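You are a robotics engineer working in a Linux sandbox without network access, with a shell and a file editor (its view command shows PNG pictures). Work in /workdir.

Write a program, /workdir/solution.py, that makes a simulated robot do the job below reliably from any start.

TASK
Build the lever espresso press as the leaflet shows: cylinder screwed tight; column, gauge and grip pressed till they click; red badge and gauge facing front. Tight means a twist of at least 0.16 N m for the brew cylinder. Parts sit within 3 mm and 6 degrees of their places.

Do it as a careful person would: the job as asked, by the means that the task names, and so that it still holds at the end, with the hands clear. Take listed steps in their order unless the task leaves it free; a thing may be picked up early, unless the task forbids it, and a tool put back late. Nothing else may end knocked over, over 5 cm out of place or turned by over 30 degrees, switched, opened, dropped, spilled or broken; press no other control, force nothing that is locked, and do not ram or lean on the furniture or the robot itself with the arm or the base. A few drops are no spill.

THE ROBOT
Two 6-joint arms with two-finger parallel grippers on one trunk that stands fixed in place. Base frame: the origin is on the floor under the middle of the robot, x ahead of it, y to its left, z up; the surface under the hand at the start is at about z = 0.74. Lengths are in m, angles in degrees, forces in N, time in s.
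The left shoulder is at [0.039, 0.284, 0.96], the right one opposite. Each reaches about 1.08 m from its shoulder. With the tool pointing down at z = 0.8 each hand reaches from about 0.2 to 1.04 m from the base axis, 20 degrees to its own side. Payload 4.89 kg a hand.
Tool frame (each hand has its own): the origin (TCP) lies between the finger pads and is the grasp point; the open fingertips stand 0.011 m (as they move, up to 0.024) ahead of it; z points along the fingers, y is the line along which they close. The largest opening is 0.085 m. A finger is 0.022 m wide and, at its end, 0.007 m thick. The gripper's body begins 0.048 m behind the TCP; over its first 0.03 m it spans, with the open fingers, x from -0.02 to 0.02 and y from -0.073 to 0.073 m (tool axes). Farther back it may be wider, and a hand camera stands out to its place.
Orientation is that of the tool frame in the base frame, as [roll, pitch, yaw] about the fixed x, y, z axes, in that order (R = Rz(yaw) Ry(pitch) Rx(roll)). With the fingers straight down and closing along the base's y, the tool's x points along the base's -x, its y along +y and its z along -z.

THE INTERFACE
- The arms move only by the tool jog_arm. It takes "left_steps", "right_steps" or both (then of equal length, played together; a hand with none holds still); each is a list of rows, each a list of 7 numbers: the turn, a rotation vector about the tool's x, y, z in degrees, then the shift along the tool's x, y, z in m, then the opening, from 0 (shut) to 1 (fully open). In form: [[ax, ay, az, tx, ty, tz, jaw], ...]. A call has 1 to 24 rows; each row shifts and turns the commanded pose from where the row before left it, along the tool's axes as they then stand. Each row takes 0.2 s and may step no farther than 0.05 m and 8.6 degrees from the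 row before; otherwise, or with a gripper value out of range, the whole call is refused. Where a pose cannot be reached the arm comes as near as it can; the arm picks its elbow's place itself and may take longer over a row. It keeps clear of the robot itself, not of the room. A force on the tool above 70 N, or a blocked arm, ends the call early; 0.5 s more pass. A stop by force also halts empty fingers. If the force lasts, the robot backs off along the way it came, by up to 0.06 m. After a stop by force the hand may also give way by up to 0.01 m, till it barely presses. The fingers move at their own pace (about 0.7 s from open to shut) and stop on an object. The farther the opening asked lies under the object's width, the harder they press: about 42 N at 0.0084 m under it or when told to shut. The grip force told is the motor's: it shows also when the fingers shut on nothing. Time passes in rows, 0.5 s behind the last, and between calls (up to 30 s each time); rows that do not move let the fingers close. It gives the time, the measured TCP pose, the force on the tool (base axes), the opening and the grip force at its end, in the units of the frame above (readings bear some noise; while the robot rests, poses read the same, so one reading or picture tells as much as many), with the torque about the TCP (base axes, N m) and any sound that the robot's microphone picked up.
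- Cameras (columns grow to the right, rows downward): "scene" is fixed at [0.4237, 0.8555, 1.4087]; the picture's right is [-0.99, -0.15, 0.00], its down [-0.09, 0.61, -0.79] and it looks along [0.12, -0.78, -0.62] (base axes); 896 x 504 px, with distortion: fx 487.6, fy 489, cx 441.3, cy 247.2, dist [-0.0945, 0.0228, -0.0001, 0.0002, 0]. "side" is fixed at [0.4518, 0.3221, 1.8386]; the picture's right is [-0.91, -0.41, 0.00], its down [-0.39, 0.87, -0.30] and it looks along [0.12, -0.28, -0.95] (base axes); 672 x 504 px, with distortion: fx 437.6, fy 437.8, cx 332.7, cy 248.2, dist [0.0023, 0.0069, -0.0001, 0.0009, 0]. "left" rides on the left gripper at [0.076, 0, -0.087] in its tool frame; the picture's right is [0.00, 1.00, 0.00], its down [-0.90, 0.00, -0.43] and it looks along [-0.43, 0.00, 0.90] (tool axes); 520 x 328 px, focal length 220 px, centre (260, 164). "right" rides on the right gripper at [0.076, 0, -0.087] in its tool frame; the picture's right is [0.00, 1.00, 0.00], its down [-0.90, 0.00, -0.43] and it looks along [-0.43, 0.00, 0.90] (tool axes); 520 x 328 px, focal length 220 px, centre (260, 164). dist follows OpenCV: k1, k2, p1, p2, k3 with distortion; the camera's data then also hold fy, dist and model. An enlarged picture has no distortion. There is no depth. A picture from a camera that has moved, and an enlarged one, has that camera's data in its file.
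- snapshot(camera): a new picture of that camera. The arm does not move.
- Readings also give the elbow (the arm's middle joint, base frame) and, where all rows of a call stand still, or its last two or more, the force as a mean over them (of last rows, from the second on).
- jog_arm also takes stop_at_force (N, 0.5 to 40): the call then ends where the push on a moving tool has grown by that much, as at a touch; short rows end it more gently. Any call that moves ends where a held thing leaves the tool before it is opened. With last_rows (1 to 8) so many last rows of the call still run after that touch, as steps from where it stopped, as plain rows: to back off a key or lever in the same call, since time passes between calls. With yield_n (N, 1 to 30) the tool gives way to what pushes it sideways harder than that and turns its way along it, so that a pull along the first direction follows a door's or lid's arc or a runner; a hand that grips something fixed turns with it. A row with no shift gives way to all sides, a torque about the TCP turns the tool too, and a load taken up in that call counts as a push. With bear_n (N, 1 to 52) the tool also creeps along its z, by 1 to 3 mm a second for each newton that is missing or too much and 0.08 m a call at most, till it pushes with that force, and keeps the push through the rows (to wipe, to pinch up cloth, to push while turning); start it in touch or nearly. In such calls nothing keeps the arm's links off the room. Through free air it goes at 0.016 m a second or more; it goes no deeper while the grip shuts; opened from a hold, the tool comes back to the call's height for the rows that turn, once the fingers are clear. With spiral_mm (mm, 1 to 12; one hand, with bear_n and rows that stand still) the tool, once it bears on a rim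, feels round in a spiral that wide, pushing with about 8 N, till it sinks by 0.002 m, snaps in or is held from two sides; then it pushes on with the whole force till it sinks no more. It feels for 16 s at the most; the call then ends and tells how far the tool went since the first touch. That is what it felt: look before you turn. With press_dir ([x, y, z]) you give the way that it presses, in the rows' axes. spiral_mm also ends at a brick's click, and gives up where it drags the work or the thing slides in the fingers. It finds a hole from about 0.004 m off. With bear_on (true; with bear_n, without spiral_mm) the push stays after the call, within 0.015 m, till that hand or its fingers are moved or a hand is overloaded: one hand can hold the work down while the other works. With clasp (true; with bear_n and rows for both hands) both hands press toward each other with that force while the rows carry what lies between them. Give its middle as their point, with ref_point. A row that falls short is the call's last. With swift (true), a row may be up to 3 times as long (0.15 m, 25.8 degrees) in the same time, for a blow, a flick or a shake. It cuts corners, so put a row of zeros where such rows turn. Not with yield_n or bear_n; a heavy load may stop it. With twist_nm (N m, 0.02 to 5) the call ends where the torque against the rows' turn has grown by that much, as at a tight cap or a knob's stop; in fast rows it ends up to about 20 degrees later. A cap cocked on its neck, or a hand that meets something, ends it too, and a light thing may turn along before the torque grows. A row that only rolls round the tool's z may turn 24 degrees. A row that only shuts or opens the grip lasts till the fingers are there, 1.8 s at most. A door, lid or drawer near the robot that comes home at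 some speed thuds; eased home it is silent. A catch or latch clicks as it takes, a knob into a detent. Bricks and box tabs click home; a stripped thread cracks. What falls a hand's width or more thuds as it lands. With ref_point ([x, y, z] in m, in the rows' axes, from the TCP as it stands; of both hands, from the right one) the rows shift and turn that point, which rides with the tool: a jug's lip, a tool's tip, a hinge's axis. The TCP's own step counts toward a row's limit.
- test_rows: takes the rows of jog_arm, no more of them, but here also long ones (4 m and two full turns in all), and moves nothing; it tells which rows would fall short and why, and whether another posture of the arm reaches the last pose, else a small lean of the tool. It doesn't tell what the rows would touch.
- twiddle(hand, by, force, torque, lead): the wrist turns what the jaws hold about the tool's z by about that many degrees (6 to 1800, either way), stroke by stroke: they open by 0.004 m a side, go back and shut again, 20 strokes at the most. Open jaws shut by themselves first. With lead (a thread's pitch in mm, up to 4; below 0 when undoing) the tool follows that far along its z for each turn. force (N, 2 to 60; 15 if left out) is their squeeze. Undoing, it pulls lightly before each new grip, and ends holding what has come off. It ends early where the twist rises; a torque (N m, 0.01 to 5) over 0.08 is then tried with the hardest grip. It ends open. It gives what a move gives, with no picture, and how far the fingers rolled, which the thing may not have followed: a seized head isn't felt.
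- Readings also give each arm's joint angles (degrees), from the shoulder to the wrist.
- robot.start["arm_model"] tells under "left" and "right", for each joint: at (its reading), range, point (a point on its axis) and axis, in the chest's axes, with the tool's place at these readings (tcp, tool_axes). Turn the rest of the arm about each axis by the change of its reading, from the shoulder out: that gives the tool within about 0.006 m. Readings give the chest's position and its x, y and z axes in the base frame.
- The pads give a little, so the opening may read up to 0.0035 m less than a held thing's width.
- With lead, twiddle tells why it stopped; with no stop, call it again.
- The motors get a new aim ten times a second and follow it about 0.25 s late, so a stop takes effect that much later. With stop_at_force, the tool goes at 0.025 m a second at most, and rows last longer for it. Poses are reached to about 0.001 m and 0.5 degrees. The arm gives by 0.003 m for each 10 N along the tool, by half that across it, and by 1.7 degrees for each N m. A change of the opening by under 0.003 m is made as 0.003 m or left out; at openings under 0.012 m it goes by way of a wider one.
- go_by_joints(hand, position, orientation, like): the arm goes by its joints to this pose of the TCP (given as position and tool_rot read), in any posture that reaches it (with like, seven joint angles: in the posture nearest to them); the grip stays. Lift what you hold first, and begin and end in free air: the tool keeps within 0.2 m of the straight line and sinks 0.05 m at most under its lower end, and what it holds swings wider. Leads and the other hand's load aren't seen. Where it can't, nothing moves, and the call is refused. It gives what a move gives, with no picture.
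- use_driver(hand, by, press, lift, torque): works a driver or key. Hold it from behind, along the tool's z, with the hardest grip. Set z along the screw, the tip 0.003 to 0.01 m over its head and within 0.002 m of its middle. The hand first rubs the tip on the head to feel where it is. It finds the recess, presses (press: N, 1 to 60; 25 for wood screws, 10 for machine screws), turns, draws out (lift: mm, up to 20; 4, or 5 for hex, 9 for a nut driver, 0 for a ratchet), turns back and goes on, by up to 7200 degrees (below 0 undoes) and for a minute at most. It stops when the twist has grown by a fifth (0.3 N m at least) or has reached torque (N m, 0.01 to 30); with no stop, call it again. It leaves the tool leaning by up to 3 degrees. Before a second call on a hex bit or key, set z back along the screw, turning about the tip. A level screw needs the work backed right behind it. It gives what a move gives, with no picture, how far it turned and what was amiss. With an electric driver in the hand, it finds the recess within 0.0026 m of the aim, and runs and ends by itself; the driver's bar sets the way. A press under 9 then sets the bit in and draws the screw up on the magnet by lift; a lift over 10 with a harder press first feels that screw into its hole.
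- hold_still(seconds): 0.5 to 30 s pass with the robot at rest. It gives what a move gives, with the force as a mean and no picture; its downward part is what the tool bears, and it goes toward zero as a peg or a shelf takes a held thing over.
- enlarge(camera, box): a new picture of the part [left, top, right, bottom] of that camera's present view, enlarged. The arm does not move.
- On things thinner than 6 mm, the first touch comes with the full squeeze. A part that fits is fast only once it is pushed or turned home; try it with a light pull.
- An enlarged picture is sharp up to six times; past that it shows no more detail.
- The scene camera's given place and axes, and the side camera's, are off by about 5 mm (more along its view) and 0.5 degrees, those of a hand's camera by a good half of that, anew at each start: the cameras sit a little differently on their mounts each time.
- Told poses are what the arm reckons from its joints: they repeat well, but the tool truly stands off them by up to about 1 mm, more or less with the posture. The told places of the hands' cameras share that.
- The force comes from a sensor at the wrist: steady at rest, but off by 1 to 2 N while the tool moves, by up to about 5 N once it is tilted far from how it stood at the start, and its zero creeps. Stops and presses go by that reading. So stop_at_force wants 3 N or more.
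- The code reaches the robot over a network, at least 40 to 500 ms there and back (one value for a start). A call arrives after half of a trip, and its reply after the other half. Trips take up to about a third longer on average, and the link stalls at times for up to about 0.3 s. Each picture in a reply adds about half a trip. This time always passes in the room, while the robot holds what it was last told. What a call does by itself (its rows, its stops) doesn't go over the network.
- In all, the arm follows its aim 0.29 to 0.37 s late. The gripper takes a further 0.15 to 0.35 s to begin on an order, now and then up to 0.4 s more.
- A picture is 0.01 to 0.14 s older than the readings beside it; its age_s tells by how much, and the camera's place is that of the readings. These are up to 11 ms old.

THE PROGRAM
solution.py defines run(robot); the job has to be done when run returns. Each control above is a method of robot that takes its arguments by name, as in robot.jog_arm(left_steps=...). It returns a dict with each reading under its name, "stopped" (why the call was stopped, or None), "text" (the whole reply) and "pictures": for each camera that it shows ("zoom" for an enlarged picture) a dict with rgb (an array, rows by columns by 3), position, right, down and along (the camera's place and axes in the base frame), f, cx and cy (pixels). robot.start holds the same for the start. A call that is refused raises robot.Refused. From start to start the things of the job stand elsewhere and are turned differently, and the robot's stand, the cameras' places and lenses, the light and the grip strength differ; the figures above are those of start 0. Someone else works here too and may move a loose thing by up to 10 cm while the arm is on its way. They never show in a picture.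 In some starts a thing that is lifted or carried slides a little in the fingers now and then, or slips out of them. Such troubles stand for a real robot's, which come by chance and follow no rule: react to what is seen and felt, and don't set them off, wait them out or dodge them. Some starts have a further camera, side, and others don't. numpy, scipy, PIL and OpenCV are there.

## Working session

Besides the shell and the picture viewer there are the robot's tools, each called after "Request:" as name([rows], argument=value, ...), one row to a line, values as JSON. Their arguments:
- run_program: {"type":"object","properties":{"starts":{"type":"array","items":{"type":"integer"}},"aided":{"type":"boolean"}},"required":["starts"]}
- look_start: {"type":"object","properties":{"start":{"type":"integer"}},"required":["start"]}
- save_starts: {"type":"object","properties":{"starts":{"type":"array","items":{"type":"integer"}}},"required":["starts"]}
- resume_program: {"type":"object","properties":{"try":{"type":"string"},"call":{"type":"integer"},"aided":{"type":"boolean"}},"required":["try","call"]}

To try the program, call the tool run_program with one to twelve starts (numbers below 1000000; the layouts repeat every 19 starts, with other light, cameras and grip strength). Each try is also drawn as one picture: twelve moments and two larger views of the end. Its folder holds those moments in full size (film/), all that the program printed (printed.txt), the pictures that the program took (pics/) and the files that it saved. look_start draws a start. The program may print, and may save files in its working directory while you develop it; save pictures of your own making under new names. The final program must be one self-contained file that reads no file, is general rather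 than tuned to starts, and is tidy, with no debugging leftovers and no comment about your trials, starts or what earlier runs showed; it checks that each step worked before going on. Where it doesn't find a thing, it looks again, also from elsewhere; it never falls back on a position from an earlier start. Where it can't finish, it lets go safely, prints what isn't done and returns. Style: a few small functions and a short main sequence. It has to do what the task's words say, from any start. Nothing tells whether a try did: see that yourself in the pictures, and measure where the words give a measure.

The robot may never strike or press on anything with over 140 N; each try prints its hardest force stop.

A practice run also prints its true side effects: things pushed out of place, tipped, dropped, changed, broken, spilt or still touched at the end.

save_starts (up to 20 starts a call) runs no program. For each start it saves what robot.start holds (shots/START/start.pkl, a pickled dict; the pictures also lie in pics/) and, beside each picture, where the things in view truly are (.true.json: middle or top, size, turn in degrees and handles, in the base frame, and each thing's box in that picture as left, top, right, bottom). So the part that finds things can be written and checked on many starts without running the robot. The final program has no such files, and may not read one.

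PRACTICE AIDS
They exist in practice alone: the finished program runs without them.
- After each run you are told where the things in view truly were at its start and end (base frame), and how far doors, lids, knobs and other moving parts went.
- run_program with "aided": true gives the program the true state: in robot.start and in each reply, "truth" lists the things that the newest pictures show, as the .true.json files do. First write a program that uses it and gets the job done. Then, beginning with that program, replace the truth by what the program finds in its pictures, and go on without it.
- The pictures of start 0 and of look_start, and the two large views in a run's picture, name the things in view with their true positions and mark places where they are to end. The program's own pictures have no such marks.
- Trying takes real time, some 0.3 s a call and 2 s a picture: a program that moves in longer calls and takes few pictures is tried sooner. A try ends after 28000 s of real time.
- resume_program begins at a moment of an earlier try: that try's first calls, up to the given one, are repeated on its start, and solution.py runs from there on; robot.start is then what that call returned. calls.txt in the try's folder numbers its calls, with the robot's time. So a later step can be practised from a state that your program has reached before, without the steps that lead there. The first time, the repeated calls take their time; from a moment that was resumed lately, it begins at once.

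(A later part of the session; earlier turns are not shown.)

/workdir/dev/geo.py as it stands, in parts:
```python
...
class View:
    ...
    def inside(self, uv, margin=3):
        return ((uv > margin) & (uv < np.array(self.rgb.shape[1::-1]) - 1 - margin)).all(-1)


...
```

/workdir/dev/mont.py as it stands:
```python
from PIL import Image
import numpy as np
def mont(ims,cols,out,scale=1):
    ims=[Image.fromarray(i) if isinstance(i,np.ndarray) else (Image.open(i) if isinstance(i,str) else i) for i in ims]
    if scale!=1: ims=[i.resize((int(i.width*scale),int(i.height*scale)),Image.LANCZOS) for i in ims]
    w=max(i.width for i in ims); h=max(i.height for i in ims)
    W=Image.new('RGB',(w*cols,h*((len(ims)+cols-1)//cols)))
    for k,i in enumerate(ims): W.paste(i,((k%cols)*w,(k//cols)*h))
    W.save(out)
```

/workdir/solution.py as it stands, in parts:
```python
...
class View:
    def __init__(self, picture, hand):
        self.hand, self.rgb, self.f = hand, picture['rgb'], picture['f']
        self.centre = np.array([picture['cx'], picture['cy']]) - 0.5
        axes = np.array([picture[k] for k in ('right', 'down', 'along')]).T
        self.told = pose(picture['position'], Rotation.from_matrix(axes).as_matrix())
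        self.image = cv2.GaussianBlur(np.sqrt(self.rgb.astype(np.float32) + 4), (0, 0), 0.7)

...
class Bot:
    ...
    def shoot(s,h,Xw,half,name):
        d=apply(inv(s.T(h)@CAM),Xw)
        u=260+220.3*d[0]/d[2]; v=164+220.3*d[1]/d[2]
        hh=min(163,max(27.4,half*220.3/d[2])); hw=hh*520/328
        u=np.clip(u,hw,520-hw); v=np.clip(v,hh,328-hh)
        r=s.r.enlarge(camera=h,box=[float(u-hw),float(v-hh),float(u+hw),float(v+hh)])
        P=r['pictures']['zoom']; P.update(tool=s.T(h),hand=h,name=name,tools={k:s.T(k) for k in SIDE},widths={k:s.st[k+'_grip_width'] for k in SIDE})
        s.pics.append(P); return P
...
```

View /workdir/tmp.png

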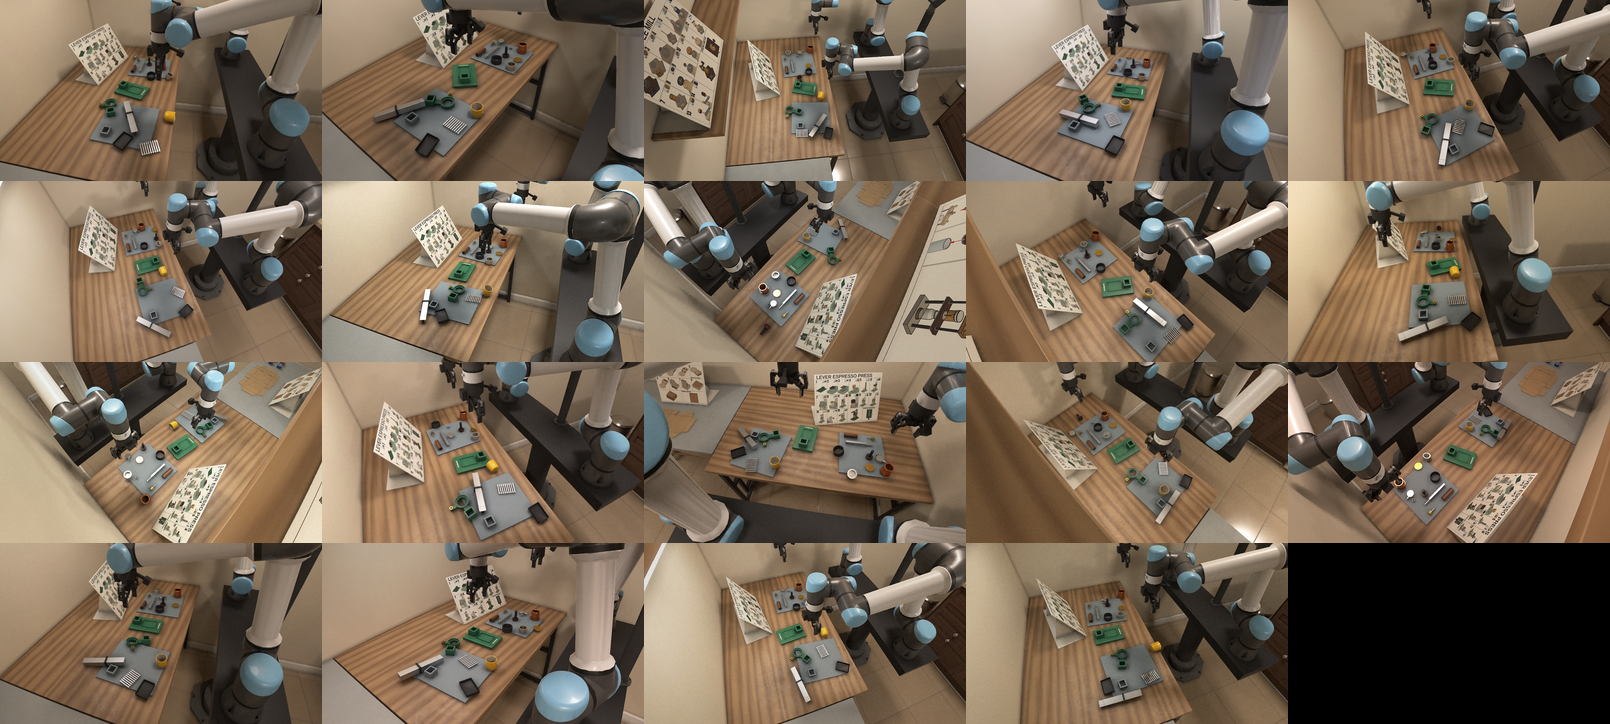

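```bash
mkdir -p /workdir/src; cd /workdir/src
cat > a_geo.py <<'E'
from functools import lru_cache
from itertools import product

import cv2
import numpy as np
from scipy.spatial.transform import Rotation

MM = 0.001
X, Y, Z = np.eye(3)
inv, norm = np.linalg.inv, np.linalg.norm


class Trouble(Exception):
    """A step did not work out."""


# ---------------------------------------------------------------- geometry

def unit(v):
    v = np.asarray(v, float)
    return v / (norm(v, axis=-1, keepdims=True) + 1e-12)


def pose(at=(0, 0, 0), rot=np.eye(3)):
    T = np.eye(4)
    T[:3, :3], T[:3, 3] = rot, at
    return T


def shift(x=0.0, y=0.0, z=0.0):
    """A shift given in mm."""
    return pose(np.array([x, y, z]) * MM)


def turn(axis, degrees):
    return pose(rot=Rotation.from_rotvec(unit(axis) * degrees, degrees=True).as_matrix())


def twist(v, centre=np.zeros(3)):
    """A turn by the rotation vector v[:3] about centre, then a shift by v[3:]."""
    return pose(centre + v[3:], Rotation.from_rotvec(v[:3]).as_matrix()) @ pose(-centre)


def frame(at, y, z):
    """The pose with this z axis whose y axis is nearest to y."""
    x = unit(np.cross(y, z))
    return pose(at, np.column_stack([x, np.cross(unit(z), x), unit(z)]))


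def apply(T, points):
    return np.asarray(points) @ T[:3, :3].T + T[:3, 3]


def angle(a, b):
    return np.degrees(np.arccos(np.clip(unit(a) @ unit(b), -1, 1)))


def gap(A, B):
    """Distance (m) and angle (degrees) between two poses."""
    return norm((A - B)[:3, 3]), np.degrees(np.arccos(np.clip(((A * B)[:3, :3].sum() - 1) / 2, -1, 1)))


def loft(colour, rings, at=(0, 0, 0), axis=Z):
    """A solid through round (radius, z) or square (half x, half y, z) rings in mm: up outside, down inside."""
    rings, place = np.array(rings) * MM, shift(*at) @ pose(rot=np.roll(np.eye(3), np.argmax(axis) + 1, 0))
    is_round = rings.shape[1] == 2
    a = np.linspace(0, 2 * np.pi, 40, endpoint=False)
    outline = np.column_stack([np.cos(a), np.sin(a)]) if is_round else [(1, 1), (-1, 1), (-1, -1), (1, -1)]
    section = rings[:, None, :-1] * outline
    grid = np.dstack([section, np.broadcast_to(rings[:, -1:], section.shape[:2])])
    blocks = []
    for low, high in zip(rings, rings[1:]):
        a, b = np.maximum(low, high)[[0, -2]]
        if high[-1] > low[-1]:
            centre = place @ pose(Z * (low[-1] + high[-1]) / 2)
            blocks.append((centre, (a, b, (high[-1] - low[-1]) / 2, a * is_round)))
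    return colour, apply(place, grid), blocks


def box(colour, a, b, z0, z1, at=(0, 0, 0)):
    return loft(colour, [(0, 0, z0), (a, b, z0), (a, b, z1), (0, 0, z1)], at)


def rod(colour, profile, at=(0, 0, 0), axis=Z):
    return loft(colour, [(0, profile[0][1]), *profile, (0, profile[-1][1])], at, axis)


class Shape:
    """Solids as triangles (to hide things), edge and skin samples (to be seen) and blocks (to keep clear of)."""

    def __init__(self, *solids, spacing=2.03 * MM):
        tris, colours, edges = [], [], []
        for colour, v, _ in solids:
            nxt, up = np.roll(v, -1, 1), np.roll(v, -1, 0)
            far = np.roll(up, -1, 1)
            n = unit(np.cross(far - v, up - nxt) * 1e6)
            tris += [np.stack(c, 2).reshape(-1, 3, 3) for c in ((v, nxt, far), (v, far, up))]
            colours += [colour] * 2 * len(tris[-1])
            edges += [np.stack(e, 2).reshape(-1, 4, 3) for e in
                      ((v, nxt, n, np.roll(n, 1, 0)), (v, up, n, np.roll(n, 1, 1)))]
        self.sample_faces(np.concatenate(tris), np.array(colours), 3 * spacing)
        self.sample_edges(*np.concatenate(edges).transpose(1, 0, 2), spacing)
        self.frames, self.sizes = map(np.array, zip(*(block for solid in solids for block in solid[2])))
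        self.middle = (self.points.min(0) + self.points.max(0)) / 2
        self.radius = norm(self.points - self.middle, axis=1).max()
        self.hull = np.vstack([self.skin, self.points[::3]])

    def sample_faces(self, tris, colours, spacing):
        normals = np.cross(tris[:, 1] - tris[:, 0], tris[:, 2] - tris[:, 0])
        area, random = norm(normals, axis=1) / 2, np.random.default_rng(0)
        k = random.choice(len(tris), max(300, int(area.sum() / spacing ** 2)), p=area / area.sum())
        self.skin = np.einsum('ij,ijk->ik', random.dirichlet((1, 1, 1), len(k)), tris[k])
        self.tris, self.normals, self.colours = tris[area > 1e-10], unit(normals[k]), colours[k]

    def sample_edges(self, a, b, n1, n2, spacing):
        length, bend = norm(b - a, axis=1), (n1 * n2).sum(1)
        count = np.ceil(length / spacing).astype(int) * (n1.any(1) & n2.any(1) & (bend < 0.99999))
        k = np.repeat(np.arange(len(a)), count)
        along = (np.arange(len(k)) - np.repeat(np.cumsum(count) - count, count) + 0.5) / count[k]
        self.points, self.tangents = a[k] + (b - a)[k] * along[:, None], unit(b - a)[k]
        self.n1, self.n2, self.sharp, self.weights = n1[k], n2[k], bend[k] < 0.8, length[k] / count[k] / spacing

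    def edges(self, T, tris):
        """The edge samples that show with the shape at T, among these triangles, in the camera's frame."""
        ray = self.points - inv(T)[:3, 3]
        k = np.flatnonzero(self.sharp | ((ray * self.n1).sum(1) * (ray * self.n2).sum(1) < 0))
        return k[in_sight(apply(T, self.points[k]), tris)]


def in_sight(points, tris):
    """Which points are hidden by none of the triangles, seen from the origin."""
    a, b, c = tris.transpose(1, 0, 2)
    det = (a * np.cross(b, c)).sum(1)
    rays, corners = unit(points), unit(tris)
    near = (det < -1e-14) & (corners.max(1) > rays.min(0) - 0.02).all(1) & (corners.min(1) < rays.max(0) + 0.02).all(1)
    a, b, c, ends = a[near], b[near], c[near], (points - 0.3 * MM * rays).astype(np.float32)
    u, v, w = (ends @ (np.cross(p, q).T / det[near]).astype(np.float32) for p, q in ((b, c), (c, a), (a, b)))
    return ~((u >= 0) & (v >= 0) & (w >= 0) & (u + v + w > 1)).any(1)


def distances(points, frames, sizes):
    """Distance of each point from each block (half x, half y, half z, corner radius); below 0 inside."""
    p = np.abs(frames[:, :3, :3].transpose(0, 2, 1) @ (points.T - frames[:, :3, 3:])) - sizes[:, :3, None]
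    rounding = sizes[:, 3:]

    def corner(a, b):
        return np.sqrt(np.maximum(a, 0) ** 2 + np.maximum(b, 0) ** 2) + np.minimum(np.maximum(a, b), 0)
    return corner(corner(p[:, 0] + rounding, p[:, 1] + rounding) - rounding, p[:, 2])
E
cat > b_parts.py <<'E'


# ---------------------------------------------------------------- the things (mm; x right, y back, z up as built)

TABLE, BOARD = 0.74, 0.749
SHAPES = {
    'foot': Shape(box('green', 59.7, 92.1, 0, 15.9),
                  loft('green', [(23.1, 21.1, 16), (23.1, 21.1, 50), (15.3, 13.3, 50), (15.3, 13.3, 16)], (0, 57.5, 0)),
                  loft('green', [(32, 43.7, 16), (32, 43.7, 19), (28.6, 41, 19), (28.6, 41, 16)], (0, -17.5, 0))),
    'pan': Shape(loft('black', [(0, 0, 0), (27.6, 39.5, 0), (27.6, 39.5, 16), (25.4, 37.3, 16), (25.4, 37.3, 3),
                                (0, 0, 3)])),
    'grate': Shape(*[box('steel', 27.8, 2.35, 5.1, 9, (0, 9.375 * i, 0)) for i in range(-4, 5)],
                   *[box('steel', 1.4, 35.5, 0, 5.1, (x, 0, 0)) for x in (-22.7, 22.7)]),
    'beaker': Shape(loft('yellow', [(23, 3.8), (0, 3.8), (0, 0), (18.1, 0), (20.7, 3.7), (26, 15.4), (26, 50.3),
                                    (23, 50.3), (23, 15.4), (17, 3.8)][2:] + [(0, 3.8)])),
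    'column': Shape(box('steel', 14.9, 12.8, 0, 186), box('black', 19.8, 17.8, 86, 93.8),
                    *[box('steel', 4.3, 12.8, 186, 210, (x, 0, 0)) for x in (-10.6, 10.6)],
                    box('steel', 6.3, 1.4, 186, 210, (0, 11.4, 0)),
                    *[rod('black', [(3.3, x - 4.3), (3.3, x + 4.3)], (0, 0, 198), X) for x in (-10.6, 10.6)]),
    'arm': Shape(loft('green', [(21.1, 19.2, 0), (21.1, 19.2, 34), (15.3, 13.3, 34), (15.3, 13.3, 0)], (0, 75, 0)),
                 loft('green', [(32.5, 0), (32.5, 20), (29.7, 20), (29.7, 13.2), (21.4, 13.2), (21.4, 0)]),
                 box('green', 11.8, 13, 0, 13.9, (0, 43, 0)), box('green', 17, 7.8, 0, 10.7, (47.7, 0, 0)),
                 loft('brass', [(8, 10.7), (8, 20), (4.2, 20), (3.3, 10.7)], (56, 0, 0))),
    'basket': Shape(rod('steel', [(20.6, 0), (20.6, 22), (24.7, 22), (24.7, 31), (18, 31), (18, 4)])),
    'plate': Shape(rod('brass', [(16.7, 0), (16.7, 5), (23.6, 5), (23.6, 9)])),
    'cylinder': Shape(loft('copper', [(28.7, 0), (28.7, 17), (25.6, 17), (25.6, 55), (24.6, 56), (20.6, 56),
                                      (19.6, 55), (19.6, 0)])),
    'sleeve': Shape(loft('black', [(29.5, 0), (29.5, 30), (26.1, 30), (26.1, 0)])),
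    'piston': Shape(rod('black', [(19.1, 0), (19.1, 13), (7.4, 13), (7.4, 64), (6.5, 65)])),
    'gauge': Shape(rod('steel', [(2.9, 0), (2.9, 8), (7, 8), (7, 20)]),
                   rod('steel', [(19.1, -9), (20.1, -8), (20.1, 8), (19.1, 9)], (0, 0, 38), Y)),
    'lever': Shape(box('steel', 5.8, 9.6, 0, 119.5), rod('steel', [(4.9, 119.5), (4.9, 158)]),
                   rod('black', [(3.3, -5.8), (3.3, 5.8)], (0, 0, 9.5), X)),
    'pin': Shape(rod('brass', [(8.85, 0), (8.85, 15.6)]), rod('steel', [(3, 15.6), (3, 44)])),
    'grip': Shape(rod('brown', [(5.4, 39), (5.8, 0), (12.9, 0), (12.9, 75), (9.9, 80)])),
    'frame board': Shape(box('board', 130, 140, 0, 9),
                         loft('grey', [(21, 19, 9), (21, 19, 34), (15.5, 13.5, 34), (15.5, 13.5, 9)], (-80, 75, 0)),
                         spacing=4 * MM),
    'lever board': Shape(box('board', 130, 140, 0, 9),
                         loft('grey', [(9.5, 9), (9.5, 19), (3.3, 19), (3.3, 9)], (89, -2, 0)), spacing=4 * MM),
    'leaflet': Shape(box('white', 210, 96, 0, 265), spacing=8 * MM),
    'table': Shape(box('wood', 600, 400, -30, 0), spacing=12 * MM),
}
ROOM = Shape(box('wall', 50, 900, -700, 900, (650, 0, 0)), box('wall', 900, 50, -700, 900, (0, 450, 0)),
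             box('wall', 900, 150, 660, 900, (0, 260, 0)), box('wall', 900, 400, -30, 0), spacing=0.1)


def fingertip(width):
    """How far (mm) the fingertips stand ahead of the tool's origin at this opening (mm)."""
    return np.sqrt(57.15 ** 2 - (width / 2 - 5) ** 2) - 32


@lru_cache(None)
def gripper(width):
    tip, w = fingertip(width), width / 2
    fingers = [solid for s in (-1, 1) for solid in (
        box('black', 11, 3.5, tip - 37.5, tip, (0, s * (w + 3.5), 0)),
        box('black', 8, 3, tip - 40, tip - 7, (0, s * (w + 10), 0)),
        box('black', 15, 16, -50, tip - 39, (0, s * (w + 17), 0)),
        box('black', 15, 15, -60, tip - 52, (0, s * (43 + width / 5), 0)))]
    return Shape(*fingers, box('black', 21, 65 + width / 7, -100, -49), rod('black', [(42, -200), (42, -100)]),
                 box('black', 14, 17, -124, -82, (-43, 0, 0)), box('black', 32, 18, -122, -80, (69, 0, 0)),
                 spacing=3.1 * MM)
E
sed -i "s/loft('yellow', \[(23, 3.8), (0, 3.8), (0, 0), (18.1, 0), (20.7, 3.7), (26, 15.4), (26, 50.3),/rod('yellow', [(18.1, 0), (20.7, 3.7), (26, 15.4), (26, 50.3), (23, 50.3), (23, 15.4), (17, 3.8)])),/; /(23, 50.3), (23, 15.4), (17, 3.8)\]\[2:\]/d" b_parts.py
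cat > c_arm.py <<'E'


# ---------------------------------------------------------------- the arms

DOWN = np.diag([-1.0, 1.0, -1.0, 1.0])
CAMERA = frame((0.076, 0, -0.087), (-0.9033, 0, -0.429), (-0.429, 0, 0.9033))
JOINT_RANGE = np.array([(-90, 105), (12, 156), (-60, 265), (22, 158), (-171, 171)])
LINK_RADII = (0.065, 0.065, 0.055, 0.055, 0.05)
TRUNK = Shape(box('black', 110, 520, 0, 830, (50, 0, 0)), spacing=0.1)


def solve_arm(side, tool):
    """Wrist angles (heading, pitch, roll, spin), the corners of the arm, and whether the pose is in reach."""
    base, z = np.array([0.06, 0.42 * side, 0.96]), tool[:3, 2]
    wrist = tool[:3, 3] - 0.242 * z
    d = wrist - base
    heading = np.arctan2(d[1], d[0]) + side * np.arcsin(min(0.134 / np.hypot(d[0], d[1]), 1))
    ahead = np.array([np.cos(heading), np.sin(heading), 0])
    left = np.array([-ahead[1], ahead[0], 0])
    link = unit(np.cross(z, left))
    r, h = (d - 0.1 * link) @ ahead, (d - 0.1 * link) @ Z
    bend = np.arccos(np.clip((r * r + h * h - 0.425 ** 2 - 0.392 ** 2) / (2 * 0.425 * 0.392), -1, 1))
    lift = np.arctan2(r, h) - np.arctan2(0.392 * np.sin(bend), 0.425 + 0.392 * np.cos(bend))
    pitch, roll = np.arctan2(-link[2], link @ ahead), np.arcsin(np.clip(z @ left, -1, 1))
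    spin = np.arctan2(np.cross(link, tool[:3, 0]) @ z, -link @ tool[:3, 0])
    q = np.degrees([lift, bend, lift + bend - pitch, np.pi / 2 - roll, spin])
    elbow = base + 0.425 * (np.sin(lift) * ahead + np.cos(lift) * Z)
    inward, knee = -side * left, wrist - 0.1 * link
    corners = [base + 0.138 * inward, elbow + 0.138 * inward, elbow + 0.007 * inward, knee + 0.007 * inward, knee, wrist]
    ok = r > 0.1 and ((q > JOINT_RANGE[:, 0]) & (q < JOINT_RANGE[:, 1])).all()
    return np.array([heading, pitch, roll, spin]), np.array(corners), ok
E
cd ..; python3 - <<'E'
import sys,pickle
exec(open('dev/geo.py').read()); exec(open('dev/kin.py').read())
T=pose((0.5181,0.2133,0.9948))@DOWN
print(solve_arm(1,T))
T=pose((0.5614,-0.3639,1.0612))@DOWN
print(solve_arm(-1,T))
s=pickle.load(open('shots/0/start.pkl','rb'))
import json
print(json.dumps(s['arm_model']['right']))
E
```

```text
(array([-0.15396885, -0.        ,  0.        ,  0.15396885]), array([[0.03883615, 0.28363251, 0.96      ],
       [0.05984243, 0.2803724 , 1.38446803],
       [0.07993275, 0.40982269, 1.38446803],
       [0.43875986, 0.35413374, 1.2368    ],
       [0.41928298, 0.22863612, 1.2368    ],
       [0.5181    , 0.2133    , 1.2368    ]]), np.True_)
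(array([-0.15739714, -0.        ,  0.        ,  0.15739714]), array([[ 0.08163123, -0.28370587,  0.96      ],
       [ 0.08462956, -0.28418174,  1.38498916],
       [ 0.06409557, -0.41356239,  1.38498916],
       [ 0.44272914, -0.4736553 ,  1.3032    ],
       [ 0.46263614, -0.34822519,  1.3032    ],
       [ 0.5614    , -0.3639    ,  1.3032    ]]), np.True_)
{"at": [-9.02, 0.43, 0.0, 101.58, 101.98, 90.0, -8.99], "range": [[-170.0, 170.0], [-95.0, 112.0], [0.0, 0.0], [2.0, 164.0], [-66.0, 273.0], [-170.0, 170.0], [-175.0, 175.0]], "point": [[0.06, -0.42, 0.0], [0.0816, -0.2837, 0.0], [0.0816, -0.2837, 0.0], [0.0642, -0.4136, 0.425], [0.4429, -0.4737, 0.3435], [0.4628, -0.3483, 0.3435], [0.5616, -0.364, 0.2434]], "axis": [[0.0, 0.0, 1.0], [0.1568, 0.9876, 0.0], [0.0, 0.0, 0.0], [0.1568, 0.9876, 0.0], [-0.1568, -0.9876, 0.0], [-0.9876, 0.1568, 0.0004], [-0.0003, 0.0001, -1.0]], "slides": [false, false, false, false, false, false, false], "tcp": [0.5615, -0.3639, 0.1014], "tool_axes": [[-1.0, 0.0006, 0.0003], [0.0006, 1.0, 0.0001], [-0.0003, 0.0001, -1.0]]}
```

```bash
cd /workdir/src
sed -i 's/knee + 0.007 \* inward, knee, wrist\]/knee - 0.127 * inward, knee, wrist]/' c_arm.py
cat >> c_arm.py <<'E'


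def line(side, A, B, step=0.04, degrees=7.0):
    """Poses from A to B: straight for the tool's origin, even for the wrist's joints."""
    a, b = solve_arm(side, A)[0], solve_arm(side, B)[0]
    heading, pitch, roll, spin = np.degrees(np.abs(b - a))
    n = int(max(1, np.ceil(gap(A, B)[0] / step), np.ceil((heading + spin + np.hypot(pitch, roll)) / degrees)))
    wrists = [a + (b - a) * t for t in np.arange(1, n + 1) / n]
    return [pose((A + (B - A) * k / n)[:3, 3], Rotation.from_euler('ZYX', w[:3]).as_matrix())
            @ turn(Z, np.degrees(w[3])) @ DOWN for k, w in enumerate(wrists, 1)]


def arm_blocks(side, tool, jaw):
    corners, hand = solve_arm(side, tool)[1], gripper(round(jaw))
    frames = [frame((a + b) / 2, (1, 2, 9), b - a) for a, b in zip(corners, corners[1:])]
    sizes = [(r, r, norm(b - a) / 2 + r, r) for a, b, r in zip(corners, corners[1:], LINK_RADII)]
    return np.concatenate([frames, tool @ hand.frames]), np.concatenate([sizes, hand.sizes])


def blocks_of(where):
    """The blocks of the things at these poses; the table brings the room's walls and the robot's trunk."""
    things = [(ROOM if name == 'table' else SHAPES[name], T) for name, T in where.items()] + [(TRUNK, np.eye(4))]
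    return np.concatenate([T @ s.frames for s, T in things]), np.concatenate([s.sizes for s, _ in things])


def join(*blocks):
    return tuple(map(np.concatenate, zip(*blocks)))


def least_distance(points, blocks):
    rough = distances(points[::12], *blocks).min(1)
    near = rough < rough.min() + 0.025
    return distances(points, blocks[0][near], blocks[1][near]).min()


def clearance(side, tool, jaw, blocks, load=()):
    """Room (m) between the blocks and an arm with its load (points in the tool's frame); -1 out of reach."""
    _, corners, ok = solve_arm(side, tool)
    if not ok:
        return -1.0
    links = np.vstack([np.linspace(a, b, 6) for a, b in zip(corners[1:], corners[2:])])
    room = (distances(links, *blocks) - np.repeat(LINK_RADII[1:], 6)).min() - 0.015
    points = np.vstack([gripper(round(jaw)).hull, *load])
    return room if room < 0 else min(room, least_distance(apply(tool, points), blocks))


class Hand:
    """One arm with its gripper and camera. `where` holds the poses of all things and is shared by both hands."""

    def __init__(self, robot, name, where):
        self.robot, self.name, self.where, self.side = robot, name, where, 1 if name == 'left' else -1
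        self.home = pose((0.38, 0.42 if name == 'left' else -0.35, 1.08)) @ DOWN
        self.jaw, self.mount, self.other, self.held, self.grasp = 85, np.eye(4), None, None, None
        self.read(robot.start)

    def read(self, reply):
        rot = Rotation.from_euler('xyz', reply[self.name + '_tool_rot'], degrees=True).as_matrix()
        self.tool, self.width = pose(reply[self.name + '_position'], rot), reply[self.name + '_grip_width'] / MM
        self.force = np.array(reply[self.name + '_force'])
        if self.held:
            self.where[self.held] = self.tool @ self.grasp

    def jog(self, path, still=0, **how):
        """Runs through these poses, then stands for `still` rows. Returns the last reply."""
        steps = [inv(a) @ b for a, b in zip([self.tool, *path], path)] + [np.eye(4)] * still
        rows = [[*Rotation.from_matrix(s[:3, :3]).as_rotvec(degrees=True).tolist(), *s[:3, 3].tolist(), self.jaw / 85]
                for s in steps]
        for k in range(0, len(rows), 24):
            reply = self.robot.jog_arm(**{self.name + '_steps': rows[k:k + 24]}, **how)
            self.read(reply)
            if reply['stopped']:
                break
        return reply

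    def slide(self, goal, step=0.04, **how):
        return self.jog(line(self.side, self.tool, goal, step), **how)

    def set_jaw(self, width):
        self.jaw = float(np.clip(width, 0, 85))
        self.jog([], still=1)

    def obstacles(self, skip=()):
        things = {name: T for name, T in self.where.items() if name != self.held and name not in skip}
        return join(blocks_of(things), arm_blocks(self.other.side, self.other.tool, self.other.width))

    def route(self, goal):
        """Corners of a free way to the goal, as low as the things on the way allow."""
        blocks, load = self.obstacles(), [apply(self.grasp, SHAPES[self.held].hull)] if self.held else []
        ends = [(T, clearance(self.side, T, self.width, blocks, load)) for T in (self.tool, goal)]

        def free(T):
            wanted = min(0.02, *(room - 0.002 + 0.3 * gap(T, end)[0] for end, room in ends))
            return clearance(self.side, T, self.width, blocks, load) > max(wanted, -0.5)

        def raised(T, height):
            return pose(Z * max(height - T[2, 3], 0)) @ T
        heights = min(self.tool[2, 3], goal[2, 3]) + np.array([0.04, 0.08, 0.13, 0.2, 0.27, 0.34])
        ways = [[]] + [[raised(self.tool, h), raised(goal, h)] for h in heights]
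        middles = [pose((x, y * self.side, z)) @ DOWN for z, x, y in product((1.05, 1.15), (0.55, 0.4), (0.15, 0.35))]
        ways += [[raised(self.tool, h), T, raised(goal, h)] for T in middles for h in heights[::2]]
        for way in ways:
            legs = zip([self.tool, *way], [*way, goal])
            if all(free(T) for A, B in legs for T in line(self.side, A, B, 0.025, 9)):
                return [*way, goal]
        return None

    def go(self, goal):
        way = self.route(goal)
        if not way:
            raise Trouble(f'no free way for the {self.name} hand')
        for corner in way:
            if max(np.divide(gap(self.tool, corner), (0.3 * MM, 0.2))) > 1 and self.slide(corner)['stopped']:
                raise Trouble(f'the {self.name} hand was stopped on its way')
E
cat > d_vision.py <<'E'


# ---------------------------------------------------------------- fitting shapes to pictures

class View:
    """A hand camera's picture, with the grippers as they stood."""

    def __init__(self, picture, hand):
        self.hand, self.rgb, self.f = hand, picture['rgb'], picture['f']
        self.centre = np.array([picture['cx'], picture['cy']]) - 0.5
        self.told = frame(picture['position'], picture['down'], picture['along'])
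        self.image = cv2.GaussianBlur(np.sqrt(self.rgb.astype(np.float32) + 4), (0, 0), 0.7)
        self.grippers = [(gripper(round(min(h.width, 85))), h.tool) for h in (hand, hand.other)]

    @property
    def camera(self):
        return self.told @ self.hand.mount

    def pixels(self, points):
        return points[..., :2] / np.maximum(points[..., 2:], 1e-3) * self.f + self.centre

    def inside(self, uv, margin=3):
        return ((uv > margin) & (uv < np.array(self.rgb.shape[1::-1]) - 1 - margin)).all(-1)

    def triangles(self, where):
        """All that may hide something, in the camera's frame."""
        things = [(SHAPES[name], T) for name, T in where.items() if name not in ROOM_THINGS] + self.grippers
        tris = np.concatenate([apply(inv(self.camera) @ T, shape.tris) for shape, T in things])
        return tris[tris[..., 2].min(1) > 0.02]


ROOM_THINGS = ('table', 'leaflet')


def match_edges(view, points, tangents, reach):
    """For edge points in the camera's frame: the plane of sight of the likeliest edge within reach, and its strength."""
    uv = view.pixels(points)
    d = view.pixels(points + tangents * MM) - uv
    usable = view.inside(uv) & (norm(d, axis=1) > 0.3 * MM * view.f / points[:, 2])
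    d = unit(d)
    normal = d[:, ::-1] * (1, -1)
    span = max(reach * view.f / max(np.median(points[:, 2]), 0.05), 2.0)
    s = np.arange(-np.ceil(span) - 2, np.ceil(span) + 2.1, 0.5)
    across = uv[:, None] + s[:, None] * normal[:, None]
    profile = sum(cv2.remap(view.image, (across + t * d[:, None]).astype(np.float32), None, cv2.INTER_LINEAR,
                            borderMode=cv2.BORDER_REPLICATE) for t in (-2.5, 0, 2.5)) / 3
    slope, s = norm(profile[:, 3:] - profile[:, :-3], axis=2), s[1:-4] + 0.75
    low, mid, high = slope[:, :-2], slope[:, 1:-1], slope[:, 2:]
    strength = np.where((mid >= low) & (mid > high), mid ** 2 / (mid ** 2 + 0.5 ** 2), 0)
    best = np.arange(len(uv)), (strength * np.exp(-2 * (s / span) ** 2)).argmax(1)
    offset = s[best[1]] + 0.25 * ((low - high) / np.minimum(low - 2 * mid + high, -1e-6))[best].clip(-2, 2)
    found = (uv + offset[:, None] * normal - view.centre) / view.f
    return unit(np.column_stack([normal, -(normal * found).sum(1)])), strength[best], usable


def visible_edges(view, where, names):
    """Points, tangents and weights (base frame) of the edges of these things that the view should show."""
    tris, rows = view.triangles(where), []
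    for name in names:
        shape, T = SHAPES[name], where[name]
        k = shape.edges(inv(view.camera) @ T, tris)
        rows.append(np.column_stack([apply(T, shape.points[k]), shape.tangents[k] @ T[:3, :3].T, shape.weights[k]]))
    return np.vstack(rows)


def fit(views, where, groups, reaches, doubt=(10, 10), slack=(0.05, 0.2), calibrate=False):
    """Moves each group of things, as one body, till its edges lie on those in the views.

    reaches (mm): how far edges are sought, round by round. doubt, slack (degrees, mm): how far a group and a
    camera may be off. Returns, for each group, the share of its visible edges that the pictures bear out.
    """
    hands = list({view.hand: None for view in views})
    mounts = [hand.mount for hand in hands]
    centres = [apply(where[group[0]], SHAPES[group[0]].middle) for group in groups]
    spread = np.concatenate([np.repeat([np.radians(a), b * MM], 3) for a, b in [doubt] * len(groups) + [slack] * len(hands)])
    total = np.zeros(len(spread))
    for reach in np.array(reaches) * MM:
        seen = [[visible_edges(view, where, group) for group in groups] for view in views]
        moves = [np.eye(4) for _ in groups]
        for _ in range(3):
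            H, b, score = np.diag(spread ** -2.0), total / spread ** 2, np.zeros((len(groups), 2))
            for (v, view), g in product(enumerate(views), range(len(groups))):
                edges, C = seen[v][g], view.camera
                if len(edges):
                    points = apply(moves[g], edges[:, :3])
                    local = apply(inv(C), points)
                    planes, strength, usable = match_edges(view, local, edges[:, 3:6] @ (inv(C) @ moves[g])[:3, :3].T, reach)
                    miss, normals, weight = (planes * local).sum(1), planes @ C[:3, :3].T, usable * edges[:, 6]
                    J = np.hstack([np.cross(points - centres[g], normals), normals, np.cross(planes, local), -planes])
                    k = np.r_[6 * g + np.arange(6), 6 * (len(groups) + hands.index(view.hand)) + np.arange(6)]
                    blur = np.maximum(0.4 * MM, np.abs(local[:, 2]) / view.f)
                    w = weight * strength / (1 + (miss / np.maximum(reach / 3, blur / 2)) ** 2) ** 2 / (2 * blur) ** 2
                    H[np.ix_(k, k)] += J.T @ (J * w[:, None])
                    b[k] += J.T @ (w * miss)
                    score[g] += (weight * strength) @ (np.abs(miss) < blur), weight.sum()
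            step = -np.linalg.solve(H, b)
            total += step
            moves = [twist(x, centre) @ move for x, centre, move in zip(step.reshape(-1, 6), centres, moves)]
            for hand, x in zip(hands, step.reshape(-1, 6)[len(groups):]):
                hand.mount = hand.mount @ twist(x)
        for group, move in zip(groups, moves):
            where.update({name: move @ where[name] for name in group})
    if not calibrate:
        for hand, mount in zip(hands, mounts):
            hand.mount = mount
    return score[:, 0] / (score[:, 1] + 10)


def shoot(hand, centre, radius):
    """An enlarged picture of the ball round centre."""
    x, y, z = apply(inv(hand.tool @ CAMERA), centre)
    half = np.clip(radius * 220 / max(z, 0.01), 27.4, 163) * np.array([520 / 328, 1])
    middle = np.clip(np.array([x, y]) * 220 / max(z, 0.01) + (260, 164), half, (520, 328) - half)
    reply = hand.robot.enlarge(camera=hand.name, box=[*(middle - half).tolist(), *(middle + half).tolist()])
    return View(reply['pictures']['zoom'], hand)


def aim(eye, centre, up=X):
    """The tool's pose that puts its camera at eye, looking at centre."""
    return frame(eye, up, centre - eye) @ inv(CAMERA)


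def look(hand, centre, radius, count=2, distance=0.3, slants=(25, 38)):
    """Views of the ball round centre from `count` different sides."""
    rays = [turn(Z, a)[:3, :3] @ turn(Y, s)[:3, 2] for a, s in product(range(0, 360, 30), slants)]
    options = [(ray, aim(centre + ray * distance, centre, up)) for ray, up in product(rays, (X, X + Y, X - Y))]
    blocks, views, used = hand.obstacles(), [], []
    while len(views) < count:
        options.sort(key=lambda o: gap(hand.tool, o[1])[0] + 0.004 * (gap(hand.tool, o[1])[1] + angle(o[1][:3, 2], -Z)))
        for ray, T in options:
            sight = centre + np.linspace(radius + 0.02, distance, 12)[:, None] * ray
            if (all(angle(ray, other) > 34 for other in used) and distances(sight, *blocks).min() > 0.01
                    and clearance(hand.side, T, hand.width, blocks) > 0.025 and hand.route(T)):
                hand.go(T)
                views.append(shoot(hand, centre, radius))
                used.append(ray)
                break
        else:
            break
    return views
E
cat > ../dev/dbg.py <<'E'


# ---- dev helpers
import pickle, time
TRUE={'foot':'press foot','pan':'drip pan','grate':'drip grate','beaker':'enamel beaker','column':'column','arm':'brew arm','basket':'press basket','plate':'shower plate','cylinder':'brew cylinder','sleeve':'heat sleeve','piston':'piston','gauge':'pressure gauge','lever':'lever','pin':'hinge pin','grip':'lever grip','frame board':'frame board','lever board':'lever board','leaflet':'press leaflet'}
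NAME={v:k for k,v in TRUE.items()}
def from_truth(n,t):
    R=turn(Z,t['yaw'])@turn(X,t['tilt'])
    return pose(np.array(t['centre'])-R[:3,:3]@SHAPES[n].middle,R[:3,:3])
class Spy:
    """records pictures + truth"""
    def __init__(s,robot):
        s.robot=robot; s.start=robot.start; s.Refused=robot.Refused; s.truth={}; s.log=[]; s.state={}; s.tag=''; s.note(robot.start)
    def note(s,r):
        for t in r.get('truth') or []:
            if t['name'] in NAME: s.truth[NAME[t['name']]]=t
        s.state.update({k:v for k,v in r.items() if k.startswith(('left_','right_','clock'))})
    def __getattr__(s,name):
        def call(**kw):
            r=getattr(s.robot,name)(**kw); s.note(r)
            if name in('enlarge','snapshot'):
                s.log.append(dict(tag=s.tag,hand=kw['camera'],picture=list(r['pictures'].values())[0],state=dict(s.state),truth={NAME[t['name']]:t for t in r.get('truth') or [] if t['name'] in NAME}))
            return r
        return call
def draw(view, where, names, scale=1, gamma=0.75):
    im = cv2.resize((255 * (view.rgb / 255.) ** gamma).astype(np.uint8), None, fx=scale, fy=scale, interpolation=cv2.INTER_CUBIC)
    if names:
        uv = (view.pixels(apply(inv(view.camera), visible_edges(view, where, names)[:, :3])) + 0.5) * scale - 0.5
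        for u, v in uv:
            if abs(u) < 5000 and abs(v) < 5000: cv2.circle(im, (int(u * 16), int(v * 16)), 12, (255, 0, 255), -1, cv2.LINE_AA, 4)
    return im
def two_hands(robot):
    where={}
    L,R=Hand(robot,'left',where),Hand(robot,'right',where); L.other,R.other=R,L
    return where,L,R
def replay(log):
    class Rb: start=log[0]['state']
    where,L,R=two_hands(Rb); views=[]
    for e in log:
        L.read(e['state']); R.read(e['state'])
        v=View(e['picture'],L if e['hand']=='left' else R); v.tag=e['tag']; v.truth=e['truth']; views.append(v)
    return where,L,R,views
E
cat > ../dev/mk.sh <<'E'
#!/bin/bash
cd /workdir; cat src/*.py dev/dbg.py "$1" > solution.py
E
cat > ../dev/e4.py <<'E'
def run(robot):
    robot=Spy(robot); where,L,R=two_hands(robot)
    where['table']=pose((0.8,0.0,TABLE))@turn(Z,-90)
    try:
        R.go(R.home); robot.tag='survey'
        for h,ys in [(L,[0.42,0.15]),(R,[-0.1,-0.35])]:
            for k,y in enumerate(ys):
                for x in [0.3,0.5,0.7][::1-2*k]:
                    c=np.array([x,y,1.18])
                    h.slide(aim(c,c+[0.1,0,-0.44]))
                    robot.enlarge(camera=h.name,box=[87,20,433,238])
            h.slide(h.home)
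        for n,t in robot.truth.items(): where[n]=from_truth(n,t)
        where['table']=pose((where['lever'][0,3]+0.12,where['lever board'][1,3]+0.28 if 'lever board' in where else 0,TABLE))@turn(Z,-90)
        if 'leaflet' not in where: where['leaflet']=pose((where['lever'][0,3]+0.26,where['lever'][1,3]-0.04,TABLE))@turn(Z,-90)
        for h,names in [(L,['foot','pan','grate','beaker','column','arm']),(R,['foot','basket','plate','cylinder','sleeve','piston','gauge','lever','pin','grip'])]:
            for n in names:
                robot.tag=n; t=time.time()
                v=look(h,apply(where[n],SHAPES[n].middle),SHAPES[n].radius+0.012,4 if n=='foot' else 2)
                if len(v)<2 or time.time()-t>15: print(n,len(v),round(time.time()-t,1))
            h.go(h.home)
    finally:
        pickle.dump((robot.truth,robot.log),open('data.pkl','wb'))
E
cd ..; bash dev/mk.sh dev/e4.py; cat > dev/fake.py <<'E'
import sys,pickle,json,glob,time,numpy as np
from scipy.spatial.transform import Rotation
class Fake:
    class Refused(Exception): pass
    def __init__(s,n):
        s.start=pickle.load(open(f'shots/{n}/start.pkl','rb')); d={}
        for f in glob.glob(f'shots/{n}/pics/*.true.json'):
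            for x in json.load(open(f))['things']: d[x['name']]=x
        s.start['truth']=list(d.values()); s.st={k:v for k,v in s.start.items() if k.startswith(('left','right'))}; s.rows=0; s.calls=0
    def jog_arm(s,**kw):
        s.calls+=1
        for h in('left','right'):
            R=Rotation.from_euler('xyz',s.st[h+'_tool_rot'],degrees=True); p=np.array(s.st[h+'_position'])
            for r in kw.get(h+'_steps',[]):
                assert np.linalg.norm(r[:3])<8.6 and np.linalg.norm(r[3:6])<.05,r
                p=p+R.apply(r[3:6]); R=R*Rotation.from_rotvec(r[:3],degrees=True); s.rows+=1; s.st[h+'_grip_width']=r[6]*.085
            s.st[h+'_tool_rot']=R.as_euler('xyz',degrees=True); s.st[h+'_position']=p
        return dict(s.st,stopped=None,text='')
    def enlarge(s,camera,box): return dict(pictures={'zoom':s.start['pictures'][camera]})
E
python3 - <<'E'
import sys,time,os
sys.path.insert(0,'dev')
from fake import Fake
t=time.time()
import solution as S
print(time.time()-t,{n:(len(s.points),len(s.tris),len(s.hull),len(s.frames)) for n,s in S.SHAPES.items()},len(S.gripper(85).hull))
for n in (0,7,9):
    f=Fake(n); t=time.time(); S.run(f); print(n,time.time()-t,f.calls,f.rows)
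os.remove('data.pkl')
E
```

```text
0.08805584907531738 {'foot': (1664, 80, 2425, 3), 'pan': (580, 32, 632, 1), 'grate': (1508, 176, 805, 11), 'beaker': (2760, 560, 1383, 3), 'column': (1532, 400, 1362, 7), 'arm': (2708, 864, 1646, 5), 'basket': (1680, 480, 860, 2), 'plate': (520, 320, 474, 2), 'cylinder': (3040, 640, 1520, 3), 'sleeve': (1680, 320, 874, 1), 'piston': (1640, 400, 847, 3), 'gauge': (1280, 640, 727, 5), 'lever': (1460, 336, 787, 3), 'pin': (1040, 320, 647, 2), 'grip': (2600, 400, 1167, 2), 'frame board': (752, 48, 1388, 2), 'lever board': (952, 336, 1405, 2), 'leaflet': (444, 16, 991, 1), 'table': (680, 16, 1801, 1)} 2346
gauge 1 0.0
grip 1 0.0
0 1.2146539688110352 47 417
grip 1 0.0
7 1.2331910133361816 52 477
pin 1 0.0
grip 1 0.0
9 1.2305951118469238 51 521
```

Request:
run_program(starts=[0,7], aided=true)

```text
start 0: the program ran to its end; ended at 142 s after 91 calls; force stops 0; side effects: none; picture: runs/009_start0/film.png
truly, at the start (base frame, m): press foot middle [0.715, 0.055, 0.765], turned -104.0 degrees; drip pan middle [0.656, 0.421, 0.757], turned 158.0 degrees; drip grate middle [0.533, 0.433, 0.75], turned 114.0 degrees; enamel beaker middle [0.465, 0.251, 0.765], turned 85.0 degrees; brew arm middle [0.801, 0.232, 0.766], turned 23.0 degrees; press basket middle [0.507, -0.113, 0.762], turned -32.0 degrees; shower plate middle [0.688, -0.353, 0.753], turned 128.0 degrees; heat sleeve middle [0.625, -0.1, 0.762], turned -7.0 degrees; piston middle [0.668, -0.261, 0.782], turned 152.0 degrees; lever middle [0.713, -0.224, 0.759], turned 0.0 degrees; hinge pin middle [0.766, -0.298, 0.758], turned -180.0 degrees; column middle [0.661, 0.284, 0.766], turned -153.0 degrees; brew cylinder middle [0.567, -0.219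, 0.777], turned 158.0 degrees; pressure gauge middle [0.805, -0.369, 0.754], turned -142.0 degrees; lever grip middle [0.766, -0.177, 0.762], turned 0.0 degrees; frame board middle [0.67, 0.31, 0.757], turned -93.0 degrees
truly, at the end (base frame, m): press foot middle [0.715, 0.055, 0.765], turned -104.0 degrees; drip pan middle [0.656, 0.421, 0.757], turned 158.0 degrees; drip grate middle [0.533, 0.433, 0.75], turned 114.0 degrees; enamel beaker middle [0.465, 0.251, 0.765], turned 85.0 degrees; brew arm middle [0.801, 0.232, 0.766], turned 23.0 degrees; press basket middle [0.507, -0.113, 0.762], turned -32.0 degrees; shower plate middle [0.688, -0.353, 0.753], turned 128.0 degrees; heat sleeve middle [0.625, -0.1, 0.762], turned -7.0 degrees; piston middle [0.668, -0.261, 0.782], turned 152.0 degrees; lever middle [0.713, -0.224, 0.759], turned 0.0 degrees; hinge pin middle [0.766, -0.298, 0.758], turned -180.0 degrees; column middle [0.661, 0.284, 0.766], turned -153.0 degrees; brew cylinder middle [0.567, -0.219, 0.777], turned 158.0 degrees; pressure gauge middle [0.805, -0.369, 0.754], turned -142.0 degrees; lever grip middle [0.766, -0.177, 0.762], turned 0.0 degrees; lever board middle [0.655, -0.24, 0.749], turned -90.0 degrees
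plate 1 1.5

start 7: the program ran to its end; ended at 137 s after 93 calls; force stops 0; side effects: none; picture: runs/009_start7/film.png
truly, at the start (base frame, m): press foot middle [0.488, -0.006, 0.765], turned -6.0 degrees; drip pan middle [0.37, 0.352, 0.757], turned -176.0 degrees; drip grate middle [0.403, 0.261, 0.753], turned -86.0 degrees; enamel beaker middle [0.409, 0.173, 0.774], turned -86.0 degrees; brew arm middle [0.656, 0.16, 0.764], turned 44.0 degrees; press basket middle [0.425, -0.198, 0.764], turned 144.0 degrees; shower plate middle [0.505, -0.286, 0.753], turned 98.0 degrees; heat sleeve middle [0.532, -0.169, 0.764], turned 25.0 degrees; piston middle [0.588, -0.499, 0.754], turned 3.0 degrees; lever middle [0.585, -0.277, 0.759], turned -5.0 degrees; hinge pin middle [0.631, -0.355, 0.758], turned 175.0 degrees; column middle [0.585, 0.415, 0.761], turned 41.0 degrees; brew cylinder middle [0.426, -0.315, 0.777], turned 165.0 degrees; pressure gauge middle [0.532, -0.358, 0.758], turned 176.0 degrees; lever grip middle [0.642, -0.235, 0.762], turned -5.0 degrees; lever board middle [0.525, -0.287, 0.749], turned -95.0 degrees
truly, at the end (base frame, m): press foot middle [0.488, -0.006, 0.765], turned -6.0 degrees; drip pan middle [0.37, 0.352, 0.757], turned -176.0 degrees; drip grate middle [0.403, 0.261, 0.753], turned -86.0 degrees; enamel beaker middle [0.409, 0.173, 0.774], turned -86.0 degrees; brew arm middle [0.656, 0.16, 0.764], turned 44.0 degrees; press basket middle [0.425, -0.198, 0.764], turned 144.0 degrees; shower plate middle [0.505, -0.286, 0.753], turned 98.0 degrees; heat sleeve middle [0.532, -0.169, 0.764], turned 25.0 degrees; piston middle [0.588, -0.499, 0.754], turned 3.0 degrees; lever middle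 [0.585, -0.277, 0.759], turned -5.0 degrees; hinge pin middle [0.631, -0.355, 0.758], turned 175.0 degrees; column middle [0.585, 0.415, 0.761], turned 41.0 degrees; brew cylinder middle [0.426, -0.315, 0.777], turned 165.0 degrees; pressure gauge middle [0.532, -0.358, 0.758], turned 176.0 degrees; lever grip middle [0.642, -0.235, 0.762], turned -5.0 degrees; lever board middle [0.525, -0.287, 0.749], turned -95.0 degrees
piston 1 2.0
pin 1 1.0
grip 1 1.3
```

```bash
cd /workdir; cat > dev/lib.py <<'E'
import sys,glob,os
sys.path.insert(0,'dev')
from mont import mont
exec(''.join(open(f).read() for f in sorted(glob.glob('src/*.py')))+open('dev/dbg.py').read())
np.set_printoptions(suppress=True,precision=2,linewidth=180)
E
python3 - <<'E'
exec(open('dev/lib.py').read())
for run in ['009_start0','009_start7']:
    truth,log=pickle.load(open(f'runs/{run}/data.pkl','rb'))
    where,L,R,views=replay(log)
    for n,t in truth.items(): where[n]=from_truth(n,t)
    t=time.time()
    print(fit([v for v in views if v.tag=='foot'],where,[['foot']],(8,5,3,1.5,1),slack=(0.6,4),calibrate=True),time.time()-t,L.mount[:3,3]*1000,R.mount[:3,3]*1000)
    ims=[]
    for n in where:
        vs=[v for v in views if v.tag==n]
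        if not vs: continue
        t=time.time();q=fit(vs,where,[[n]],(4,2,1))
        print(n,q,(apply(where[n],SHAPES[n].middle)-truth[n]['centre'])*1000,round(gap(where[n],from_truth(n,truth[n]))[1],1),round(time.time()-t,2))
        ims.append(draw(vs[0],where,[n])[::-1,::-1])
    mont(ims,4,'tmp.png',0.75)
mont([v.rgb[::-1,::-1] for v in views if v.tag=='survey'],3,'tmp2.png',1)
E
```

```text
[0.66] 0.3331625461578369 [ 0.09  0.82 -1.13] [ 0.43 -1.52  0.24]
foot [0.67] [-1.2   0.34 -1.5 ] 1.0 0.16
pan [0.5] [ 0.56  0.17 -2.33] 3.6 0.07
grate [0.45] [-1.95  1.15  2.78] 2.8 0.09
beaker [0.29] [ 0.28  0.26 -2.33] 6.1 0.05
arm [0.32] [-1.06  0.21 -0.7 ] 1.5 0.12
basket [0.16] [0.1  0.51 2.27] 3.1 0.06
plate [0.73] [-2.26  0.08 -0.41] 0.3 0.02
sleeve [0.23] [-0.41  0.38  0.94] 1.0 0.06
piston [0.75] [-1.41  0.38 -2.42] 1.2 0.05
lever [0.54] [-0.85 -0.62 -2.84] 1.0 0.07
pin [0.38] [-0.65  0.07 -0.64] 5.9 0.04
column [0.75] [-2.38  0.73 -1.87] 0.2 0.06
cylinder [0.79] [-1.14  0.57 -1.93] 0.8 0.08
gauge [0.34] [-0.24 -0.72 -3.65] 16.4 0.06
grip [0.69] [-1.42  0.28 -1.96] 1.0 0.04
[0.64] 0.5494346618652344 [-0.79  3.57 -3.29] [-2.74  1.45 -3.06]
foot [0.64] [-1.26  0.36  0.05] 0.8 0.28
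pan [0.48] [-0.37  0.19  0.12] 1.0 0.06
grate [0.82] [-1.35  0.29  0.56] 0.3 0.1
beaker [0.8] [-1.22  0.73  0.29] 0.8 0.07
arm [0.8] [-1.59 -0.67  0.18] 5.2 0.09
basket [0.65] [-0.66 -0.14 -0.07] 0.6 0.06
plate [0.83] [-0.28  0.38 -0.32] 1.1 0.05
sleeve [0.79] [-0.74 -0.12 -0.96] 2.6 0.06
piston [0.71] [-1.5  -0.76 -0.29] 8.8 0.02
lever [0.73] [ 1.63  0.83 -3.84] 12.3 0.05
pin [0.53] [ 2.29  0.03 -3.64] 1.9 0.02
column [0.79] [-0.93 -0.25 -0.66] 3.0 0.06
cylinder [0.78] [-1.21  0.3  -0.35] 2.9 0.08
gauge [0.64] [-1.07 -0.06 -0.78] 0.1 0.06
grip [0.78] [-0.61  1.06 -1.76] 2.4 0.02
```

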